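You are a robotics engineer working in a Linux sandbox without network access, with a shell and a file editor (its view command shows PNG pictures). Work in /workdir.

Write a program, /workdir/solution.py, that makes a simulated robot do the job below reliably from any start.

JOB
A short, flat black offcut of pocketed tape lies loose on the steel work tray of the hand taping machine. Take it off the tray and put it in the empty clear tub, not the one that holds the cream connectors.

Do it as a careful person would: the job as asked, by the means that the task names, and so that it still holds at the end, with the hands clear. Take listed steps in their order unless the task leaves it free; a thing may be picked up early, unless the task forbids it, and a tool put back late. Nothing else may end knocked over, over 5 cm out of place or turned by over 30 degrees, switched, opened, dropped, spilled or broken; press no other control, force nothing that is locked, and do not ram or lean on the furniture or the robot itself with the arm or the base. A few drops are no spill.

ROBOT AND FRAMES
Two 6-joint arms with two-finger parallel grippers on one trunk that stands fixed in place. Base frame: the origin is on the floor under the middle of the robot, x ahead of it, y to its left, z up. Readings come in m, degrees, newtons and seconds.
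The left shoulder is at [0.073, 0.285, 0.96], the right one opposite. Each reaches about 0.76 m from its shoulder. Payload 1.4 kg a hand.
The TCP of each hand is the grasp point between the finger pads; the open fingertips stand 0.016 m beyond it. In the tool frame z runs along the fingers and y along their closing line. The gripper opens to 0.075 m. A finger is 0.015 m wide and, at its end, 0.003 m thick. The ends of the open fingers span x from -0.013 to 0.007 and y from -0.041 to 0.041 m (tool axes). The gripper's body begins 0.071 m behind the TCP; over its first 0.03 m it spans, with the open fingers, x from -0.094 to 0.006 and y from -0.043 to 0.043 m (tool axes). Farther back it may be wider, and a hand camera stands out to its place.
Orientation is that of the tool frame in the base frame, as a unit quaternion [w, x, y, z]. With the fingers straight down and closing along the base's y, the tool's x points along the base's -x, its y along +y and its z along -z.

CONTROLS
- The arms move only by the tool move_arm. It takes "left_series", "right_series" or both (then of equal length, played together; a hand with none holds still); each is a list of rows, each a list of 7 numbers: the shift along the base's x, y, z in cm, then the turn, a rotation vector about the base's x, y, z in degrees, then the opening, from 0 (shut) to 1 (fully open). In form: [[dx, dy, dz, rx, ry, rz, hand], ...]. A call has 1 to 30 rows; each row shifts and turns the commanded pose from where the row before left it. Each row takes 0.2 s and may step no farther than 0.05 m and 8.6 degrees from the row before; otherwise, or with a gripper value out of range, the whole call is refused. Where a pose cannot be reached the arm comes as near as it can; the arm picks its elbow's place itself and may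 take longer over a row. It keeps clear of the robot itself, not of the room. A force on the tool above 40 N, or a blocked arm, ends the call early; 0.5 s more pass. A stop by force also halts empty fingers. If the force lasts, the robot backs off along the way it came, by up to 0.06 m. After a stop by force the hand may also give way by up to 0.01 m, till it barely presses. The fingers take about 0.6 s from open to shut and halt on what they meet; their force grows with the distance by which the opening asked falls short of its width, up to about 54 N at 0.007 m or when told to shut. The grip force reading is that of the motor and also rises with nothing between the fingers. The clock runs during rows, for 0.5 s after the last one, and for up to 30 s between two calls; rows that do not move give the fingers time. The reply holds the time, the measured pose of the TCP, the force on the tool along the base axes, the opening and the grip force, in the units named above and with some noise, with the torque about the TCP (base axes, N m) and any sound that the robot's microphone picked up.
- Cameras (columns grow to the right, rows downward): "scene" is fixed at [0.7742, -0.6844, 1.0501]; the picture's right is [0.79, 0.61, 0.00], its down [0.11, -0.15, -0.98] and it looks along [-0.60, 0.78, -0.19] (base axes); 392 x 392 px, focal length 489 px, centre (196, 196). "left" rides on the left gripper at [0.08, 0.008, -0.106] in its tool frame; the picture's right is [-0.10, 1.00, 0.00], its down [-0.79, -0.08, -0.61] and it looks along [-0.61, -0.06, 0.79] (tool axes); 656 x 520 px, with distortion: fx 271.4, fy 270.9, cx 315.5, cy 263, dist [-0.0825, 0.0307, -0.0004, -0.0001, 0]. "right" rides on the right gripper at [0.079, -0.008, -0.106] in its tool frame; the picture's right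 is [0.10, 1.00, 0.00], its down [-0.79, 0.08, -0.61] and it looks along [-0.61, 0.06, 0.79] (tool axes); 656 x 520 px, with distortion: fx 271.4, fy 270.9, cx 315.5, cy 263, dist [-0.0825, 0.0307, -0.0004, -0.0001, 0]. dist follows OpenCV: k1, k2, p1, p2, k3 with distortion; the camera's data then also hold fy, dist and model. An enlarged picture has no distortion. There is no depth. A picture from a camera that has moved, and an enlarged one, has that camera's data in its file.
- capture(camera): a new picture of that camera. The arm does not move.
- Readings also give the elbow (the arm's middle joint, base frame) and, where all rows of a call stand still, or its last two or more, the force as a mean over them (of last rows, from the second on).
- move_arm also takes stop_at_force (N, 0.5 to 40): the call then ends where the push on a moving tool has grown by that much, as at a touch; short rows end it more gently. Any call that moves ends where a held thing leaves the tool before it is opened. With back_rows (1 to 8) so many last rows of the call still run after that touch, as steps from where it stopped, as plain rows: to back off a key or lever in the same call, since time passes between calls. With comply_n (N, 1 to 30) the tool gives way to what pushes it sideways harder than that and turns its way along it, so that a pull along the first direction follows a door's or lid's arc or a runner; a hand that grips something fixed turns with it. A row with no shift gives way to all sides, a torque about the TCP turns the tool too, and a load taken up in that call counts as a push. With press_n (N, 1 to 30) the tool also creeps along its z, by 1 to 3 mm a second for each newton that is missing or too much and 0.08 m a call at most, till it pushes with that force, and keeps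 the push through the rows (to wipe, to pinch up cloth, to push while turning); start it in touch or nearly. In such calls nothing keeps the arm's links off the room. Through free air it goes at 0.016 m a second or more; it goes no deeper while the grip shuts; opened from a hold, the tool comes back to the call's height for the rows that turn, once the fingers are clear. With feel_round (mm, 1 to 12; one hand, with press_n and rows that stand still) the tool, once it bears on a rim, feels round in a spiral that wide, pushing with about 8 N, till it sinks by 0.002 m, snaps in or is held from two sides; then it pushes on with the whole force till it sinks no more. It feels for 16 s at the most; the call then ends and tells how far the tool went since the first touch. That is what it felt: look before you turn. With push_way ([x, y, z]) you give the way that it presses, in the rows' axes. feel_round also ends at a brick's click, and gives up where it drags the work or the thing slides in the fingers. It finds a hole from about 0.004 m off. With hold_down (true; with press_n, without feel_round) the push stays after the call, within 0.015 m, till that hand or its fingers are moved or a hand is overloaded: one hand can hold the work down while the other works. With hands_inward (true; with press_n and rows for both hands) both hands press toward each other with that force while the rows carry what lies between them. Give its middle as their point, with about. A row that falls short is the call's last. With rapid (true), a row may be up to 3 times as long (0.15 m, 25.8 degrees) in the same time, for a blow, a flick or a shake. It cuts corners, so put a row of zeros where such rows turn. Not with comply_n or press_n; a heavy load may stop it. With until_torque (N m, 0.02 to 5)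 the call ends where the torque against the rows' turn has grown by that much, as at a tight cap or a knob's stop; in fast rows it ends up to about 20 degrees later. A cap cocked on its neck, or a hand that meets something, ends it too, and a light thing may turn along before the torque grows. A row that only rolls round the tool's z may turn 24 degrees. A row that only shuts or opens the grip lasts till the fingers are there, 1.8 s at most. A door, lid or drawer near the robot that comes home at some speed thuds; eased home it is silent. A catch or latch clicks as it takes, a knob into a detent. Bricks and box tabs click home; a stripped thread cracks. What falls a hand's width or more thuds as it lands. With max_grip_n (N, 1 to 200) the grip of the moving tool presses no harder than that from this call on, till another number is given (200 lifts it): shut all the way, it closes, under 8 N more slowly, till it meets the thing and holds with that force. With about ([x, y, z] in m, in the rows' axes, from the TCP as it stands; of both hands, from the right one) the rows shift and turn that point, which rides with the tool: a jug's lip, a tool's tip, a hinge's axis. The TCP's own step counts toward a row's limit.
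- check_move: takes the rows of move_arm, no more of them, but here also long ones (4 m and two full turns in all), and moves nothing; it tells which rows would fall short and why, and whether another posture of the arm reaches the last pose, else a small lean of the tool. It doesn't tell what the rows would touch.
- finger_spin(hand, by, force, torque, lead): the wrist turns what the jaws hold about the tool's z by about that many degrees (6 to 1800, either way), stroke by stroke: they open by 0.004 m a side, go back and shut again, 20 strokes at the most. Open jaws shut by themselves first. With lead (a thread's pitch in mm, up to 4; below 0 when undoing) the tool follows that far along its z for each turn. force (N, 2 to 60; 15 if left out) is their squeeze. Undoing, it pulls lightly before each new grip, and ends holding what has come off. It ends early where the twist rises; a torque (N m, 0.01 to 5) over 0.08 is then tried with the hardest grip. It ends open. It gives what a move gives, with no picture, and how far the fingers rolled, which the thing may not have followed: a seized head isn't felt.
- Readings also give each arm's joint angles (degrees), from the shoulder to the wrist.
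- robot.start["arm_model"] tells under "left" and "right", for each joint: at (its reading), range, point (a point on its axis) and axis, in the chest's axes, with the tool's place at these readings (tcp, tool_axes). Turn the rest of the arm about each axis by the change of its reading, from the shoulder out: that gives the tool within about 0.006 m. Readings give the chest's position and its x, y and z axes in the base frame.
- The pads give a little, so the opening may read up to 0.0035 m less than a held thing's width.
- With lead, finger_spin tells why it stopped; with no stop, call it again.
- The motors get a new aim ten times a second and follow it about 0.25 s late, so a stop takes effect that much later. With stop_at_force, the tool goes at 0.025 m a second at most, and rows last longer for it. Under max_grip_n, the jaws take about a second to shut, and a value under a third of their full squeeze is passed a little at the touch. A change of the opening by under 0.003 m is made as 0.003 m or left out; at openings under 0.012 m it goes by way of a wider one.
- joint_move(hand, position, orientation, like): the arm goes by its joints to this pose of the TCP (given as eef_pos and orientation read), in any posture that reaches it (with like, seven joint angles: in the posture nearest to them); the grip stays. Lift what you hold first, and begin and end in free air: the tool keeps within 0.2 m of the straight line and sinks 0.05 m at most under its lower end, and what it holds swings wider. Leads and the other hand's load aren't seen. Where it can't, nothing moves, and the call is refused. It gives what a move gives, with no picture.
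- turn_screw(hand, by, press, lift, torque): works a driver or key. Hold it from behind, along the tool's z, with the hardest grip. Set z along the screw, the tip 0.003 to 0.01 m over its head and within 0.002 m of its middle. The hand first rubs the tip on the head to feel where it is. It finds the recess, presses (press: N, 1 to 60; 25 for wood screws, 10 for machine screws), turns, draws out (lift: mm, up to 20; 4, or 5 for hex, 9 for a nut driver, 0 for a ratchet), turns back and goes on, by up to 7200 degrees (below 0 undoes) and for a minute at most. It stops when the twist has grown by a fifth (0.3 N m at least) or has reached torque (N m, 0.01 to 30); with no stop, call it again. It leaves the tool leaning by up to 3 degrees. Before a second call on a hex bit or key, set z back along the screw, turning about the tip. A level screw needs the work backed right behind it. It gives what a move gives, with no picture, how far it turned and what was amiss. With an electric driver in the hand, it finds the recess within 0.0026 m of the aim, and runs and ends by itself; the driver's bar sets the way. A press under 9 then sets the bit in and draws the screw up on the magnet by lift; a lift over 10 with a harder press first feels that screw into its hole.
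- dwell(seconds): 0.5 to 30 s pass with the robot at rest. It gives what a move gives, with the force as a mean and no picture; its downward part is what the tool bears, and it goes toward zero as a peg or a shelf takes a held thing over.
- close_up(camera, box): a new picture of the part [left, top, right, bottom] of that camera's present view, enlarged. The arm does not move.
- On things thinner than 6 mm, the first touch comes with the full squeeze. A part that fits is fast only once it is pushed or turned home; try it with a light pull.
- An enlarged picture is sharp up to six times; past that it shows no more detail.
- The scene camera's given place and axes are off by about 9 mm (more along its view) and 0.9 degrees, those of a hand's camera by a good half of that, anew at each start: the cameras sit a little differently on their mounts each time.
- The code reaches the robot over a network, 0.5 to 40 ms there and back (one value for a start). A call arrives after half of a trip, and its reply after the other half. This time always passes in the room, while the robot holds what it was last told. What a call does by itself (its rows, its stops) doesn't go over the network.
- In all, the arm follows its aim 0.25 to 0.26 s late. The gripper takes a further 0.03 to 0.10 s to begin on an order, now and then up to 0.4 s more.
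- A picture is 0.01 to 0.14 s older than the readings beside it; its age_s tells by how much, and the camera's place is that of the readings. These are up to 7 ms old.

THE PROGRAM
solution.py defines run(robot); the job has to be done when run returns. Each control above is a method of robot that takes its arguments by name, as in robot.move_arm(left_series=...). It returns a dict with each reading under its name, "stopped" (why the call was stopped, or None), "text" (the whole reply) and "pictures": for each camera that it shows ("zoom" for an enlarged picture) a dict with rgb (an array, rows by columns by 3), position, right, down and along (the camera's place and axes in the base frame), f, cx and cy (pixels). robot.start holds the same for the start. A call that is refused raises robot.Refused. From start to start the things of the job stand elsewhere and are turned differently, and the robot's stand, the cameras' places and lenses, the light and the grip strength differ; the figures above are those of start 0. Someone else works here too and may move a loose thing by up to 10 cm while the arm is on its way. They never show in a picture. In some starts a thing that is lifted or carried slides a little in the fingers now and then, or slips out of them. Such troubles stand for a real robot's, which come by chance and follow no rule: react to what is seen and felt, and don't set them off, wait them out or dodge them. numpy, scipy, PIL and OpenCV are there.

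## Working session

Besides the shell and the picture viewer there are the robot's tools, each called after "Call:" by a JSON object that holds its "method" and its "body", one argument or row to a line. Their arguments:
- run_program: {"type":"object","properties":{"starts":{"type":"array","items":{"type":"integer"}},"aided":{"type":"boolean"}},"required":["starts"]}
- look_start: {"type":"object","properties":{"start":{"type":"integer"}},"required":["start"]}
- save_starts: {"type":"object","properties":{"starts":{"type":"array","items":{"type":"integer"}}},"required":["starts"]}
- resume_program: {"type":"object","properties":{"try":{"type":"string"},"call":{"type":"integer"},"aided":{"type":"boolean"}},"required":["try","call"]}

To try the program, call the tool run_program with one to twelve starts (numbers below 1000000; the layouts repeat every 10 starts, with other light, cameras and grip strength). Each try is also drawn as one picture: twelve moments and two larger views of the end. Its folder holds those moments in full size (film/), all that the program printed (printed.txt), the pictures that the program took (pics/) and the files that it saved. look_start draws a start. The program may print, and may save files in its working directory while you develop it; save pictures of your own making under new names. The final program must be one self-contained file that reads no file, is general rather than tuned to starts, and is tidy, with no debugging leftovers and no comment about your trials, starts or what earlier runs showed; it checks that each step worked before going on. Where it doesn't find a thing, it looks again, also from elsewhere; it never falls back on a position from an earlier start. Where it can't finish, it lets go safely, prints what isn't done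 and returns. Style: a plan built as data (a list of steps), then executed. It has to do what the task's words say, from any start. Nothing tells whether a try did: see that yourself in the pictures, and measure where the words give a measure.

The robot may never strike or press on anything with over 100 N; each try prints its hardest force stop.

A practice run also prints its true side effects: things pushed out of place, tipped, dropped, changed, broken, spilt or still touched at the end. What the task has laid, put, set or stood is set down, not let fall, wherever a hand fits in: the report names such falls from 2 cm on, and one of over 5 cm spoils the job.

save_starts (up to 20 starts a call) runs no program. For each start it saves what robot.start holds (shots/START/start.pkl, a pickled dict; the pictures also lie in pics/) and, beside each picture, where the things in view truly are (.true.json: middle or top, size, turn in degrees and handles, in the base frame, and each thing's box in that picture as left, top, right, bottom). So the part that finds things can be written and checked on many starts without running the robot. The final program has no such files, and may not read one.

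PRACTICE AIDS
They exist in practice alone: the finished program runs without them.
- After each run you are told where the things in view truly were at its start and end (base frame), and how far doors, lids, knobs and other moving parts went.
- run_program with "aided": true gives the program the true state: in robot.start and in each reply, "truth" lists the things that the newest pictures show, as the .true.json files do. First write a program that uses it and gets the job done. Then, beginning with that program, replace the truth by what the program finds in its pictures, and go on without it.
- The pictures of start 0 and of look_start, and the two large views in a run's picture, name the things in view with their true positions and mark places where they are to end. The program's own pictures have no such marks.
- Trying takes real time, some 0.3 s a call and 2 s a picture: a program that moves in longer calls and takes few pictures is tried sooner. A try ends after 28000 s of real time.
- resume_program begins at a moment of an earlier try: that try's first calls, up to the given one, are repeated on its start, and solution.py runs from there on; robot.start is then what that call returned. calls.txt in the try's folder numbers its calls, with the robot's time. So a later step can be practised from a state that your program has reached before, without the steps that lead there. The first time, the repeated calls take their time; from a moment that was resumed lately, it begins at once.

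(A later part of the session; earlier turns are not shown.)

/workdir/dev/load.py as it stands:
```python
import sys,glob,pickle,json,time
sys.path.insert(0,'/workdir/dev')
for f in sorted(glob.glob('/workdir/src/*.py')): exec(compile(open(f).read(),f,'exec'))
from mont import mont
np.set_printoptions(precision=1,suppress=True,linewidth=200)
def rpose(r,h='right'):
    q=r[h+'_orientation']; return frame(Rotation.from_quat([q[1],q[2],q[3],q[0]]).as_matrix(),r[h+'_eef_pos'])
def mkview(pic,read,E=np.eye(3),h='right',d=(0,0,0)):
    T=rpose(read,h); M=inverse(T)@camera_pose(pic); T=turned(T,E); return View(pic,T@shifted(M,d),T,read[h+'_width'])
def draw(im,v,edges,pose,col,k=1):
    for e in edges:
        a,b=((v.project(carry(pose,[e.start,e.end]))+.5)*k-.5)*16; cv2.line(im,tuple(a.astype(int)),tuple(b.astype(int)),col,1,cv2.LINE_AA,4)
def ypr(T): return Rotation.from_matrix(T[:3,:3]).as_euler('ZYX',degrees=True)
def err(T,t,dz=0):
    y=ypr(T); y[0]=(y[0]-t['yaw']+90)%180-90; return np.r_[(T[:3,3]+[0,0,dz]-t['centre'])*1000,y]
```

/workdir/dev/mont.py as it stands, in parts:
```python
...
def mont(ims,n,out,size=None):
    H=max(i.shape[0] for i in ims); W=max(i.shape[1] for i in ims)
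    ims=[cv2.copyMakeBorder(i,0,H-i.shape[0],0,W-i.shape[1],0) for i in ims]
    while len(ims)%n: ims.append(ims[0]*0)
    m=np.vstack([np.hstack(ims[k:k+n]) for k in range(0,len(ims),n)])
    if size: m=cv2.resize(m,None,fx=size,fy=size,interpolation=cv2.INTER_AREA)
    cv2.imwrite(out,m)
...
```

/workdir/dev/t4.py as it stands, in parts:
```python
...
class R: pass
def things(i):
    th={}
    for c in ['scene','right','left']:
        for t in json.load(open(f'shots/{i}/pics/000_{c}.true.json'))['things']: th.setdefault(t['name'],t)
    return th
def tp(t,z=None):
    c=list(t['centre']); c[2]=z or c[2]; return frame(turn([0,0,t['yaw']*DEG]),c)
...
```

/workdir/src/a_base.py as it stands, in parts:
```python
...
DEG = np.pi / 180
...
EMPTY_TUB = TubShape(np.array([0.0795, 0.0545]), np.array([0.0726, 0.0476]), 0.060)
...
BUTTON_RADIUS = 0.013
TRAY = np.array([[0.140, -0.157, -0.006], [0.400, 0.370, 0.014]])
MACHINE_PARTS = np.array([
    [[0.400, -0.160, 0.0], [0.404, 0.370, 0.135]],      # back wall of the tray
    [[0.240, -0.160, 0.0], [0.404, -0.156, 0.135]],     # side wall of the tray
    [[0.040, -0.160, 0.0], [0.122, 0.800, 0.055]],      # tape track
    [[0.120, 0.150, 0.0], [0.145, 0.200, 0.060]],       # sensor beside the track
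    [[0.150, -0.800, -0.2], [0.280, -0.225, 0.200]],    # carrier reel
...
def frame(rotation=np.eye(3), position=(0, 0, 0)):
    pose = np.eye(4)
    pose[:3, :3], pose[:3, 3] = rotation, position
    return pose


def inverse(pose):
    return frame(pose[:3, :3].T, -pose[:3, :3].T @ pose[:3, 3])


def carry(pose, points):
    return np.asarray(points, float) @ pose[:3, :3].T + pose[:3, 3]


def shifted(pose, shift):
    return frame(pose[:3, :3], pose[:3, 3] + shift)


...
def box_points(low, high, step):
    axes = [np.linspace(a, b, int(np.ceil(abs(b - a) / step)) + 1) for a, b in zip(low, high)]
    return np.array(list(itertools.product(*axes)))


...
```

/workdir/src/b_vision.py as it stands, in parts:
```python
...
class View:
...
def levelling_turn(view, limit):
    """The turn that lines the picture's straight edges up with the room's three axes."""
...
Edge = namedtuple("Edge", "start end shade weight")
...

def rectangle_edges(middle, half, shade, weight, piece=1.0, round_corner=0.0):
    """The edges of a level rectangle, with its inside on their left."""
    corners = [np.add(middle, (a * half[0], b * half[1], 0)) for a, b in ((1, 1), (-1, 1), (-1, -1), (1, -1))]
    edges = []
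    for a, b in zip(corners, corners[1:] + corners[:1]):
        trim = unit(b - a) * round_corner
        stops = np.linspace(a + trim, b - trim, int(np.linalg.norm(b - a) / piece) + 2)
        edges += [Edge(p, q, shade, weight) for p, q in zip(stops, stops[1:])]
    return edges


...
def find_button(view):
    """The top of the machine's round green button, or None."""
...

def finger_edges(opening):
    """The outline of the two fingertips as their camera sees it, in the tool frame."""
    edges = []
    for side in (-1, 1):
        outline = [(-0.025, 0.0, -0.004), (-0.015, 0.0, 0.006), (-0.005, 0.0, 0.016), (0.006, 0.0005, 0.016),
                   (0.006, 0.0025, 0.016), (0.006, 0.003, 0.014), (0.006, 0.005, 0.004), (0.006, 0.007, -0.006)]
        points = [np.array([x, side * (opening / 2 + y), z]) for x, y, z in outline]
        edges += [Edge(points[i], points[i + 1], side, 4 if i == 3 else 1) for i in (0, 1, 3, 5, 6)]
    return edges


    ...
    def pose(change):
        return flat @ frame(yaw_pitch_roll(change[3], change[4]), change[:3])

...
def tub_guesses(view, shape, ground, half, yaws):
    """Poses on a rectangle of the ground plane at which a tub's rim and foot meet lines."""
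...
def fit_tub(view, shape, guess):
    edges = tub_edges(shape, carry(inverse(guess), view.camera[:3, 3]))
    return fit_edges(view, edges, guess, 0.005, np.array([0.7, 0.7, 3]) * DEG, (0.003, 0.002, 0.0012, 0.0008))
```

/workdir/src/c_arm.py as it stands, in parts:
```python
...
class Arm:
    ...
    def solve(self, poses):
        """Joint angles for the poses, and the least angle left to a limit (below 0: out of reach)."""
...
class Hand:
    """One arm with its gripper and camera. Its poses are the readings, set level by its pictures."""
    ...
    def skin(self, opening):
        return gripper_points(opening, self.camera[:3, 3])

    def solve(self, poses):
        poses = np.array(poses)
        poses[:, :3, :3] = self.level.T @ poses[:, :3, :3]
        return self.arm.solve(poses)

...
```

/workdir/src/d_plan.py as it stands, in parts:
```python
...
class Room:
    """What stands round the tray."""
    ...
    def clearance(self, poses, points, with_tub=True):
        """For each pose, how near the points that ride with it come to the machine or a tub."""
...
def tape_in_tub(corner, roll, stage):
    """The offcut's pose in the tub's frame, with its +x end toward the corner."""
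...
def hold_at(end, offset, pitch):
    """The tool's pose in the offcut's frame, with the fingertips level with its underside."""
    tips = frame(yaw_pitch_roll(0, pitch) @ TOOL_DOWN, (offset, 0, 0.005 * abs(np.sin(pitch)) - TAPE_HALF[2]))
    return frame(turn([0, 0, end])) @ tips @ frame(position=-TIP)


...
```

```bash
cd /workdir && cat > dev/t5.py <<'EOF'
src=open('/workdir/dev/t4.py').read().split("if __name__")[0]; exec(src)
for i in range(10):
    r=R(); r.start=pickle.load(open(f'shots/{i}/start.pkl','rb')); th=things(i)
    h=Hand(r,'right'); room=Room(np.array(th['near hand taper feed button']['handles'][0])); room.tub=tp(th['near hand taper reject tub'],.736); room.connector_tub=tp(th['connector feed tub'],.736)
    tape=tp(th['tape sample'])
    print('layout',i)
    for pitch in (-16,-8,0,8):
        out=''
        for end in (0,np.pi):
            g=tape@hold_at(end,0,pitch*DEG); out+=' | yaw %4d slack %5.1f clr %4.1f'%(ypr(g)[0]%360-180,h.solve([g])[1][0]/DEG,room.clearance([g],h.skin(.042))[0]*1000)
        hold=hold_at(0,0,pitch*DEG); sk=h.skin(RELEASE_OPENING)
        for corner in TUB_CORNERS:
            best=(-9,)
            for roll in np.arange(-32,33,4):
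                way=[room.tub@tape_in_tub(corner,roll*DEG,s)@hold for s in LOWERING]; sl=h.solve(way)[1].min()/DEG
                if sl<3: continue
                c=room.clearance(way[1::2],sk).min()*1000
                best=max(best,(min(sl/8,c/10,1)-.3*abs(roll)*DEG,roll,sl,c))
            out+=' || %4d '%(ypr(way[-1])[0]%360-180)+('r%3d s%3d c%4.1f'%best[1:] if len(best)>1 else ' '*15)
        print('%4d'%pitch,out)
EOF
python3 dev/t5.py
```

```text
layout 0
 -16  | yaw  107 slack  46.4 clr -7.3 | yaw  -73 slack  42.3 clr -5.6 ||  -63 r  4 s 25 c-1.8 ||   58 r  8 s 45 c12.8 ||  116 r -8 s  9 c12.8 || -121                
  -8  | yaw  107 slack  42.0 clr  2.3 | yaw  -72 slack  37.9 clr -1.6 ||  -59 r 16 s  4 c 1.4 ||   62 r 16 s 64 c 7.8 ||  120 r  8 s  9 c 4.0 || -117                
   0  | yaw  107 slack  37.8 clr  9.8 | yaw  -72 slack  33.6 clr -1.5 ||  -54 r 12 s 15 c 8.9 ||   66 r 20 s 56 c 2.1 ||  125 r 32 s 13 c 0.0 || -113                
   8  | yaw  107 slack  33.4 clr 10.3 | yaw  -72 slack  29.1 clr  0.4 ||  -50 r  4 s 34 c13.4 ||   71 r 24 s 47 c 0.7 ||  129 r 24 s  3 c-1.3 || -108                
layout 1
 -16  | yaw  -77 slack  23.4 clr  2.5 | yaw  103 slack  30.5 clr -7.2 ||  102 r 12 s 14 c 0.9 || -135                 ||  -77 r-12 s 13 c-2.0 ||   44                
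  -8  | yaw  -77 slack  20.2 clr 13.7 | yaw  103 slack  36.7 clr  2.7 ||  106 r 12 s 18 c 1.8 || -131                 ||  -73 r-12 s 15 c-1.2 ||   48 r 20 s  6 c 6.4
   0  | yaw  -77 slack  16.9 clr 17.1 | yaw  103 slack  42.0 clr  9.9 ||  111 r 12 s 20 c-1.1 || -127                 ||  -69 r-12 s 15 c 8.2 ||   53 r 20 s 36 c 3.3
   8  | yaw  -77 slack  13.3 clr 18.0 | yaw  103 slack  46.3 clr 13.7 ||  115 r 20 s 29 c-1.2 || -122                 ||  -64 r-12 s 13 c 5.8 ||   57 r 20 s 52 c 0.9
layout 2
 -16  | yaw  116 slack  29.0 clr -7.2 | yaw  -63 slack  28.9 clr 26.0 ||  -58 r-24 s 12 c-1.7 ||   63                 ||  121 r 24 s 18 c 0.9 || -116                
  -8  | yaw  116 slack  34.6 clr  4.1 | yaw  -63 slack  25.9 clr 27.1 ||  -54 r-28 s 34 c 1.3 ||   67                 ||  125 r 24 s 21 c 1.0 || -112                
   0  | yaw  116 slack  38.9 clr 14.6 | yaw  -63 slack  22.8 clr 26.0 ||  -50 r-20 s 13 c 3.3 ||   72 r 32 s 24 c 0.7 ||  130 r 24 s 21 c 2.2 || -108                
   8  | yaw  116 slack  41.0 clr 24.3 | yaw  -63 slack  19.6 clr 28.8 ||  -45 r-20 s 18 c 0.9 ||   76 r 12 s 13 c 5.8 ||  134 r 32 s 26 c 0.6 || -103                
layout 3
 -16  | yaw -121 slack -33.7 clr -7.6 | yaw   59 slack -57.3 clr  0.0 ||  107 r 16 s 10 c 0.6 || -130                 ||  -72 r-20 s 24 c 6.1 ||   49                
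  -8  | yaw -121 slack -34.6 clr -1.0 | yaw   59 slack -57.3 clr  1.0 ||  111 r 16 s 15 c 2.8 || -126                 ||  -68 r-16 s 13 c10.7 ||   53 r 32 s  5 c 0.4
   0  | yaw -121 slack -35.9 clr  5.0 | yaw   59 slack  25.5 clr 10.6 ||  116 r 16 s 17 c 3.1 || -122                 ||  -63 r-16 s 16 c 6.6 ||   58 r 12 s  6 c 9.7
   8  | yaw -121 slack -37.6 clr 12.3 | yaw   59 slack  42.0 clr 18.3 ||  120 r 16 s 17 c-1.4 || -117                 ||  -59 r-16 s 16 c 3.0 ||   62 r  8 s 28 c 8.7
layout 4
 -16  | yaw   90 slack  17.4 clr  0.0 | yaw  -90 slack  11.5 clr 16.6 ||  -55 r-28 s 44 c 0.9 ||   66 r 20 s  9 c 6.1 ||  124 r 12 s 12 c 0.9 || -113                
  -8  | yaw   90 slack  27.2 clr  2.3 | yaw  -90 slack   8.9 clr 14.5 ||  -51 r-20 s 41 c 7.2 ||   70 r 12 s 13 c13.7 ||  128 r 16 s 10 c 2.8 || -109                
   0  | yaw   90 slack  35.4 clr  1.9 | yaw  -90 slack   6.1 clr 12.4 ||  -46 r-12 s 31 c 9.7 ||   75 r  8 s 23 c 9.8 ||  133 r 20 s  7 c 4.6 || -105                
   8  | yaw   90 slack  42.4 clr  7.2 | yaw  -90 slack   2.9 clr 10.3 ||  -42 r -4 s 13 c11.7 ||   79 r 24 s 63 c 0.7 ||  137 r 24 s  3 c-1.3 || -100                
layout 5
 -16  | yaw   74 slack  10.6 clr  5.7 | yaw -105 slack  -6.0 clr  6.5 ||   99 r 12 s 16 c 0.9 || -138                 ||  -80 r-12 s 16 c 4.2 ||   41                
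  -8  | yaw   75 slack  26.9 clr  4.8 | yaw -105 slack  -7.8 clr  6.4 ||  103 r  8 s  4 c 1.3 || -134                 ||  -76 r-12 s 15 c13.7 ||   45 r 24 s  3 c 1.2
   0  | yaw   75 slack  39.1 clr  5.5 | yaw -105 slack -10.2 clr  7.9 ||  108 r  8 s 11 c-2.0 || -130                 ||  -71 r-12 s 10 c 9.7 ||   50 r 16 s 29 c 3.8
   8  | yaw   75 slack  49.7 clr 11.7 | yaw -104 slack -13.0 clr 10.9 ||  112 r  8 s 15 c-1.7 || -125                 ||  -67 r-16 s 20 c 3.0 ||   54 r 16 s 48 c 3.0
layout 6
 -16  | yaw  117 slack  37.3 clr -7.6 | yaw  -63 slack  37.3 clr  0.1 ||  120 r  8 s  7 c 2.7 || -117                 ||  -59 r-16 s 30 c 8.5 ||   62 r 20 s 12 c 6.1
  -8  | yaw  117 slack  40.1 clr -1.0 | yaw  -63 slack  33.9 clr  0.2 ||  124 r 12 s 14 c 5.2 || -113                 ||  -55 r -8 s 15 c11.6 ||   66 r 12 s 20 c13.7
   0  | yaw  117 slack  37.2 clr  4.4 | yaw  -63 slack  30.5 clr  0.5 ||  129 r 12 s  6 c 9.4 || -109                 ||  -50 r -8 s 24 c12.6 ||   71 r  4 s 21 c12.2
   8  | yaw  117 slack  33.9 clr 10.8 | yaw  -63 slack  27.1 clr 10.5 ||  133 r 16 s  6 c-0.5 || -104                 ||  -46 r -4 s 16 c11.7 ||   75 r 16 s 56 c 3.0
layout 7
 -16  | yaw  118 slack  34.2 clr -7.6 | yaw  -62 slack  29.8 clr  0.3 ||  107 r  8 s 16 c 2.7 || -130                 ||  -72 r-20 s 37 c 6.1 ||   49 r 32 s  5 c 1.0
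  -8  | yaw  118 slack  38.9 clr -1.0 | yaw  -62 slack  26.5 clr  0.2 ||  111 r  8 s 18 c 7.6 || -126                 ||  -68 r-16 s 32 c10.7 ||   53 r 20 s 27 c 7.4
   0  | yaw  118 slack  42.7 clr  5.3 | yaw  -62 slack  23.1 clr  3.6 ||  116 r  8 s 19 c 9.8 || -122                 ||  -63 r -8 s 14 c11.2 ||   58 r 12 s 40 c 9.7
   8  | yaw  118 slack  41.4 clr 12.2 | yaw  -62 slack  19.5 clr 16.5 ||  120 r 16 s 27 c11.0 || -117                 ||  -59 r -8 s 11 c 8.7 ||   62 r  4 s 47 c 9.3
layout 8
 -16  | yaw  103 slack  21.0 clr 13.5 | yaw  -77 slack  25.6 clr  7.4 ||  107 r 28 s 19 c 0.1 || -130                 ||  -72 r-28 s 21 c 0.9 ||   49                
  -8  | yaw  103 slack  27.5 clr 12.6 | yaw  -77 slack  22.8 clr 13.6 ||  111 r 24 s 13 c 1.0 || -126                 ||  -68 r-24 s  5 c 4.1 ||   53                
   0  | yaw  103 slack  32.7 clr 12.5 | yaw  -77 slack  19.8 clr 12.6 ||  116 r 24 s 21 c 2.2 || -122                 ||  -63 r-32 s 32 c 0.7 ||   58                
   8  | yaw  103 slack  36.6 clr 12.8 | yaw  -77 slack  16.7 clr 12.6 ||  120 r 20 s  7 c 8.2 || -117                 ||  -59 r-32 s 29 c 0.6 ||   62 r 16 s  3 c 3.0
layout 9
 -16  | yaw  108 slack  40.9 clr -7.7 | yaw  -72 slack  23.8 clr 17.2 ||   92 r  4 s 14 c 4.7 || -145                 ||  -87 r -8 s 11 c12.8 ||   34                
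  -8  | yaw  108 slack  46.7 clr -2.3 | yaw  -72 slack  20.1 clr 16.6 ||   96 r  0 s 12 c12.1 || -141                 ||  -83 r-12 s  8 c13.7 ||   38 r 20 s 15 c 5.1
   0  | yaw  108 slack  51.8 clr  2.0 | yaw  -72 slack  16.3 clr 14.3 ||  101 r  0 s 20 c16.7 || -137                 ||  -78 r-16 s  5 c 6.6 ||   42 r 12 s 40 c 8.5
   8  | yaw  108 slack  49.3 clr  7.3 | yaw  -72 slack  12.2 clr 12.2 ||  105 r  0 s 26 c14.6 || -132                 ||  -74 r-24 s  3 c 0.7 ||   47 r  4 s 54 c11.4
```

```bash
cd /workdir && cat > dev/t6.py <<'EOF'
src=open('/workdir/dev/t4.py').read().split("if __name__")[0]; exec(src)
def boxedges(b):
    P=box_points(b[0],b[1],9.); return [Edge(p,q,0,1) for i,j in itertools.combinations(range(8),2) if i^j in (1,2,4) for S in [np.linspace(P[i],P[j],20)] for p,q in zip(S,S[1:])]
ims=[]
for st,i in ((0,1),(0,3),(3,1),(3,3),(5,14),(9,1)):
    L=pickle.load(open(f'runs/007_start{st}/log.pkl','rb')); s=pickle.load(open(f'shots/{st}/start.pkl','rb')); th=things(st)
    v=mkview(s['pictures']['right'],s); E=levelling_turn(v,8*DEG); b=np.array(th['near hand taper feed button']['handles'][0])
    tub=tp(th['near hand taper reject tub'],.736)
    l=L[i+1]; v=mkview(l['pic'],l['read'],E)
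    f=max([fit_tub(v,EMPTY_TUB,g) for g in tub_guesses(v,EMPTY_TUB,frame(position=b+[.30,.05,.014]),(.06,.15),np.arange(60,121,3)*DEG)[:5]],key=lambda f:f.score)
    l=L[i]; v=mkview(l['pic'],l['read'],E); v.camera=shifted(v.camera,(tub-f.pose)[:3,3])
    im=cv2.resize(v.rgb[:,:,::-1],None,fx=1.5,fy=1.5)
    for p in list(MACHINE_PARTS[:4])+[TRAY]: draw(im,v,[e for e in boxedges(p) if carry(inverse(v.camera),e.start+b)[2]>.08],frame(position=b),(0,0,255),1.5)
    ims.append(im[:620])
mont(ims,2,'t.png')
EOF
python3 dev/t6.py
```

```text
(no output)
```

View /workdir/t.png

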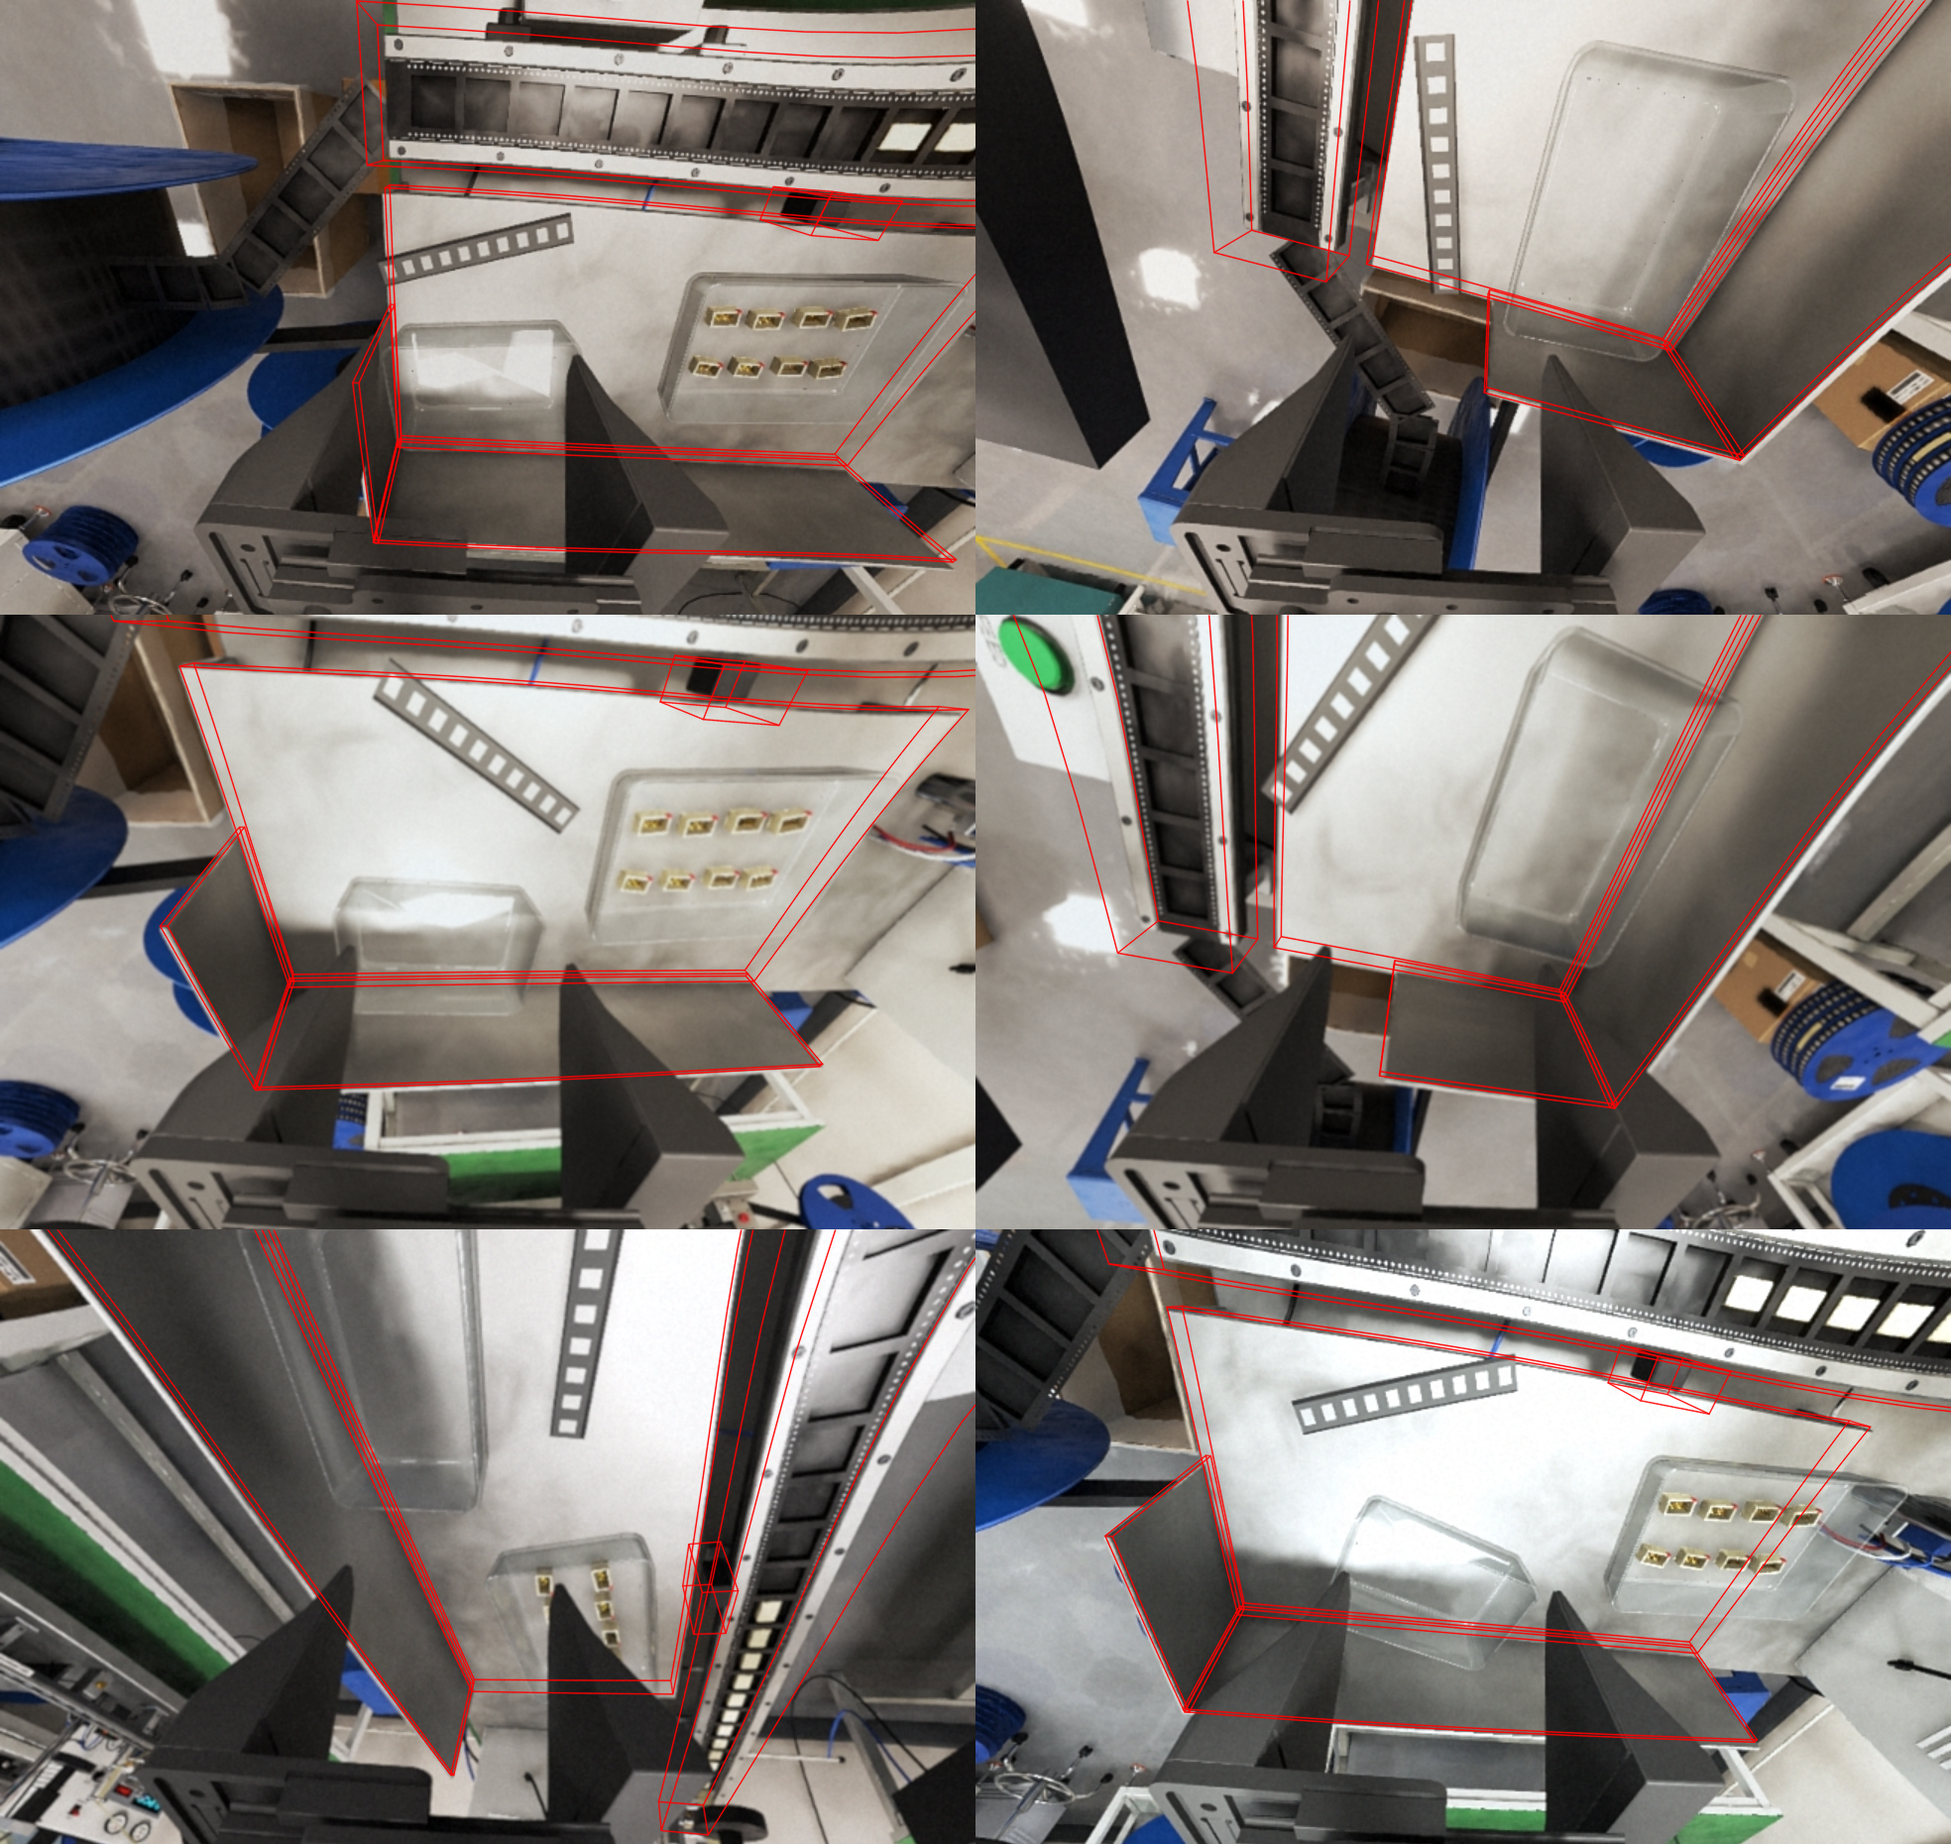

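```bash
cd /workdir && python3 - <<'EOF'
p='/workdir/src/a_base.py'; s=open(p).read()
s=s.replace("TRAY = np.array([[0.140, -0.157, -0.006], [0.400, 0.370, 0.014]])","TRAY = np.array([[0.140, -0.157, -0.006], [0.400, 0.440, 0.014]])")
s=s.replace("[[0.040, -0.160, 0.0], [0.122, 0.800, 0.055]],","[[0.040, -0.160, 0.0], [0.120, 0.800, 0.040]],")
s=s.replace("[[0.120, 0.150, 0.0], [0.145, 0.200, 0.060]],","[[0.120, 0.150, 0.0], [0.142, 0.195, 0.045]],")
open(p,'w').write(s)
p='/workdir/src/b_vision.py'; s=open(p).read()
s=s.replace('''def finger_edges(opening):''','''def fit_machine(view, button):
    """The button's place that best puts the tray's edges and walls on the picture's lines."""
    (front, side, _), (back, _, floor) = TRAY
    wall_front, wall_end, top = MACHINE_PARTS[1, 0, 0], MACHINE_PARTS[0, 1, 1], MACHINE_PARTS[0, 1, 2]
    middle = np.array([(front + back) / 2, 0, floor])
    outline = np.array([(front, 0.2, floor), (front, side, floor), (wall_front, side, floor),
                        (wall_front, side, top), (back, side, top), (back, wall_end, top),
                        (back, wall_end, floor), (back, side, floor), (wall_front, side, floor)]) - middle
    edges = [edge for a, b in zip(outline, outline[1:]) for edge in line_edges(a, b, 0, 1, 0.03)]
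    fit = fit_edges(view, edges, frame(position=button + middle), 0.008, 0.5 * DEG, (0.01, 0.006, 0.004, 0.002))
    return fit.pose[:3, 3] - middle if fit.score > 0.25 and fit.seen > 0.25 else button


def finger_edges(opening):''')
s=s.replace('''def rectangle_edges(''','''def line_edges(start, end, shade, weight, piece):
    stops = np.linspace(start, end, int(np.linalg.norm(end - start) / piece) + 2)
    return [Edge(a, b, shade, weight) for a, b in zip(stops, stops[1:])]


def rectangle_edges(''')
s=s.replace('''        stops = np.linspace(a + trim, b - trim, int(np.linalg.norm(b - a) / piece) + 2)
        edges += [Edge(p, q, shade, weight) for p, q in zip(stops, stops[1:])]
''','''        edges += line_edges(a + trim, b - trim, shade, weight, piece)
''')
open(p,'w').write(s)
EOF
cat > dev/t7.py <<'EOF'
src=open('/workdir/dev/t4.py').read().split("if __name__")[0]; exec(src)
fe=fit_edges
def fit_edges(*a):
    global last; last=fe(*a); return last
for st in (0,2,3,5,8,9):
    L=pickle.load(open(f'runs/007_start{st}/log.pkl','rb')); s=pickle.load(open(f'shots/{st}/start.pkl','rb')); th=things(st)
    v=mkview(s['pictures']['right'],s); E=levelling_turn(v,8*DEG); b=np.array(th['near hand taper feed button']['handles'][0]); b0=find_button(mkview(s['pictures']['right'],s,E))
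    tub=tp(th['near hand taper reject tub'],.736)
    for i in (1,3,9,11,14):
        l=L[i+1]; v=mkview(l['pic'],l['read'],E)
        f=max([fit_tub(v,EMPTY_TUB,g) for g in tub_guesses(v,EMPTY_TUB,frame(position=b+[.30,.05,.014]),(.06,.15),np.arange(60,121,3)*DEG)[:4]],key=lambda f:f.score)
        out=[]
        for k in (0,1):
            l=L[i+k]; v=mkview(l['pic'],l['read'],E); bb=fit_machine(v,b0); out+=[(bb-b-(f.pose-tub)[:3,3])*1000,round(float(last.score),2),round(float(last.seen),2)]
        print(st,i,'before',(b0-b-(f.pose-tub)[:3,3])*1000,'after',*out)
EOF
python3 dev/t7.py
```

```text
0 1 before [  5.  -16.9   7.6] after [  5.  -16.9   7.6] 0.24 0.64 [ 3.7 -2.5 -1.3] 0.39 0.38
0 3 before [2.9 2.2 5.5] after [ 3.6 -0.7  1. ] 0.37 0.46 [ 3.6 -1.  -0.5] 0.53 0.36
0 9 before [1.8 1.1 6.2] after [ 3.3 -0.7  1.2] 0.44 0.42 [ 3.3 -1.5 -0.6] 0.53 0.32
0 11 before [ 1.1 -3.1  3.5] after [2.2 2.2 3.2] 0.38 0.36 [ 1.1 -3.1  3.5] 0.36 0.23
0 14 before [ 15.5 -23.5   9.3] after [ 15.5 -23.5   9.3] 0.22 0.51 [ 4.4  0.1 -4.4] 0.44 0.45
2 1 before [-5.6 -9.7 -2.1] after [-3.7 -0.2  5.4] 0.27 0.68 [-7.1 -6.2  9.9] 0.29 0.32
2 3 before [-8.1  3.1 -3. ] after [-8.1  3.1 -3. ] 0.21 0.42 [-8.1  3.1 -3. ] 0.38 0.2
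2 9 before [-8.9  1.  -7.2] after [2.9 3.3 1.3] 0.36 0.39 [-8.9  1.  -7.2] 0.35 0.18
2 11 before [-24.9   2.4  -1.4] after [-19.5  15.1  11.7] 0.37 0.39 [-24.9   2.4  -1.4] 0.27 0.2
2 14 before [  3.  -10.9  -4.7] after [  3.  -10.9  -4.7] 0.22 0.43 [-2.3 -8.9  7.2] 0.37 0.26
3 1 before [-3.9  0.3  1.9] after [-3.9  0.3  1.9] 0.2 0.76 [-3.9  0.3  1.9] 0.22 0.31
3 3 before [ 5.9 -7.2  3. ] after [ 2.6 -1.3  2.8] 0.31 0.47 [1.7 0.  3.8] 0.41 0.26
3 9 before [ 5.5 -5.7  3.4] after [ 2.4 -1.6  2.4] 0.45 0.46 [ 1.4 -0.8  3.8] 0.43 0.27
3 11 before [ 6.2 -6.3  0.7] after [ 1.6 -6.7  2. ] 0.34 0.34 [ 6.2 -6.3  0.7] 0.41 0.16
3 14 before [-7.9 -6.8  0. ] after [-7.9 -6.8  0. ] 0.16 0.38 [-7.9 -6.8  0. ] 0.25 0.18
5 1 before [ -3.4 -10.    5.4] after [ -3.4 -10.    5.4] 0.21 0.74 [-2.4 -0.2  6.2] 0.36 0.47
5 3 before [ 5.7 -3.8  0.7] after [ 2.7 -0.2  2.2] 0.29 0.47 [1.3 0.9 4. ] 0.44 0.32
5 9 before [ 2.  -4.8 -0.5] after [ 3.7 -2.   0.2] 0.41 0.45 [ 2.7 -0.9  1.1] 0.47 0.28
5 11 before [ 2.9 -5.1  0.2] after [1.3 2.2 3.2] 0.35 0.35 [ 2.9 -5.1  0.2] 0.32 0.23
5 14 before [ -2.6 -18.6  -2.9] after [  2.2 -10.1   2.5] 0.29 0.46 [ -2.6 -18.6  -2.9] 0.39 0.23
8 1 before [-6.3  1.   0.5] after [-2.6  0.1  6.2] 0.3 0.66 [-4.  -2.4  8.4] 0.43 0.38
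8 3 before [-6.1  2.8  0.5] after [ 3.1 -0.8  2.6] 0.28 0.45 [-6.1  2.8  0.5] 0.45 0.22
8 9 before [-3.5  0.7 -0. ] after [ 4.1 -3.9  0.2] 0.33 0.39 [-3.5  0.7 -0. ] 0.34 0.18
8 11 before [-3.3  3.8  1.3] after [ 1.4 -4.1  4.2] 0.36 0.39 [-3.3  3.8  1.3] 0.3 0.2
8 14 before [-4.4  6.2 -0.2] after [2.9 3.2 3. ] 0.35 0.43 [-1.8 -1.7  6.8] 0.37 0.26
9 1 before [ 0.4 -7.   2.4] after [ 1.  -0.3  2. ] 0.27 0.62 [1.4 1.9 1.3] 0.47 0.35
9 3 before [-2.5  3.9  2.2] after [2.  1.5 2.1] 0.41 0.39 [2.8 1.6 1.8] 0.45 0.31
9 9 before [-2.3  2.4  2.7] after [ 3.5 -0.1  0.6] 0.48 0.38 [3.2 0.3 0.4] 0.48 0.26
9 11 before [-2.2  2.9  0.9] after [4.3 6.7 2.2] 0.41 0.35 [-2.2  2.9  0.9] 0.46 0.18
9 14 before [10.9 -7.1  1.2] after [ 3.9 -7.1  1.3] 0.38 0.3 [10.9 -7.1  1.2] 0.48 0.24
```

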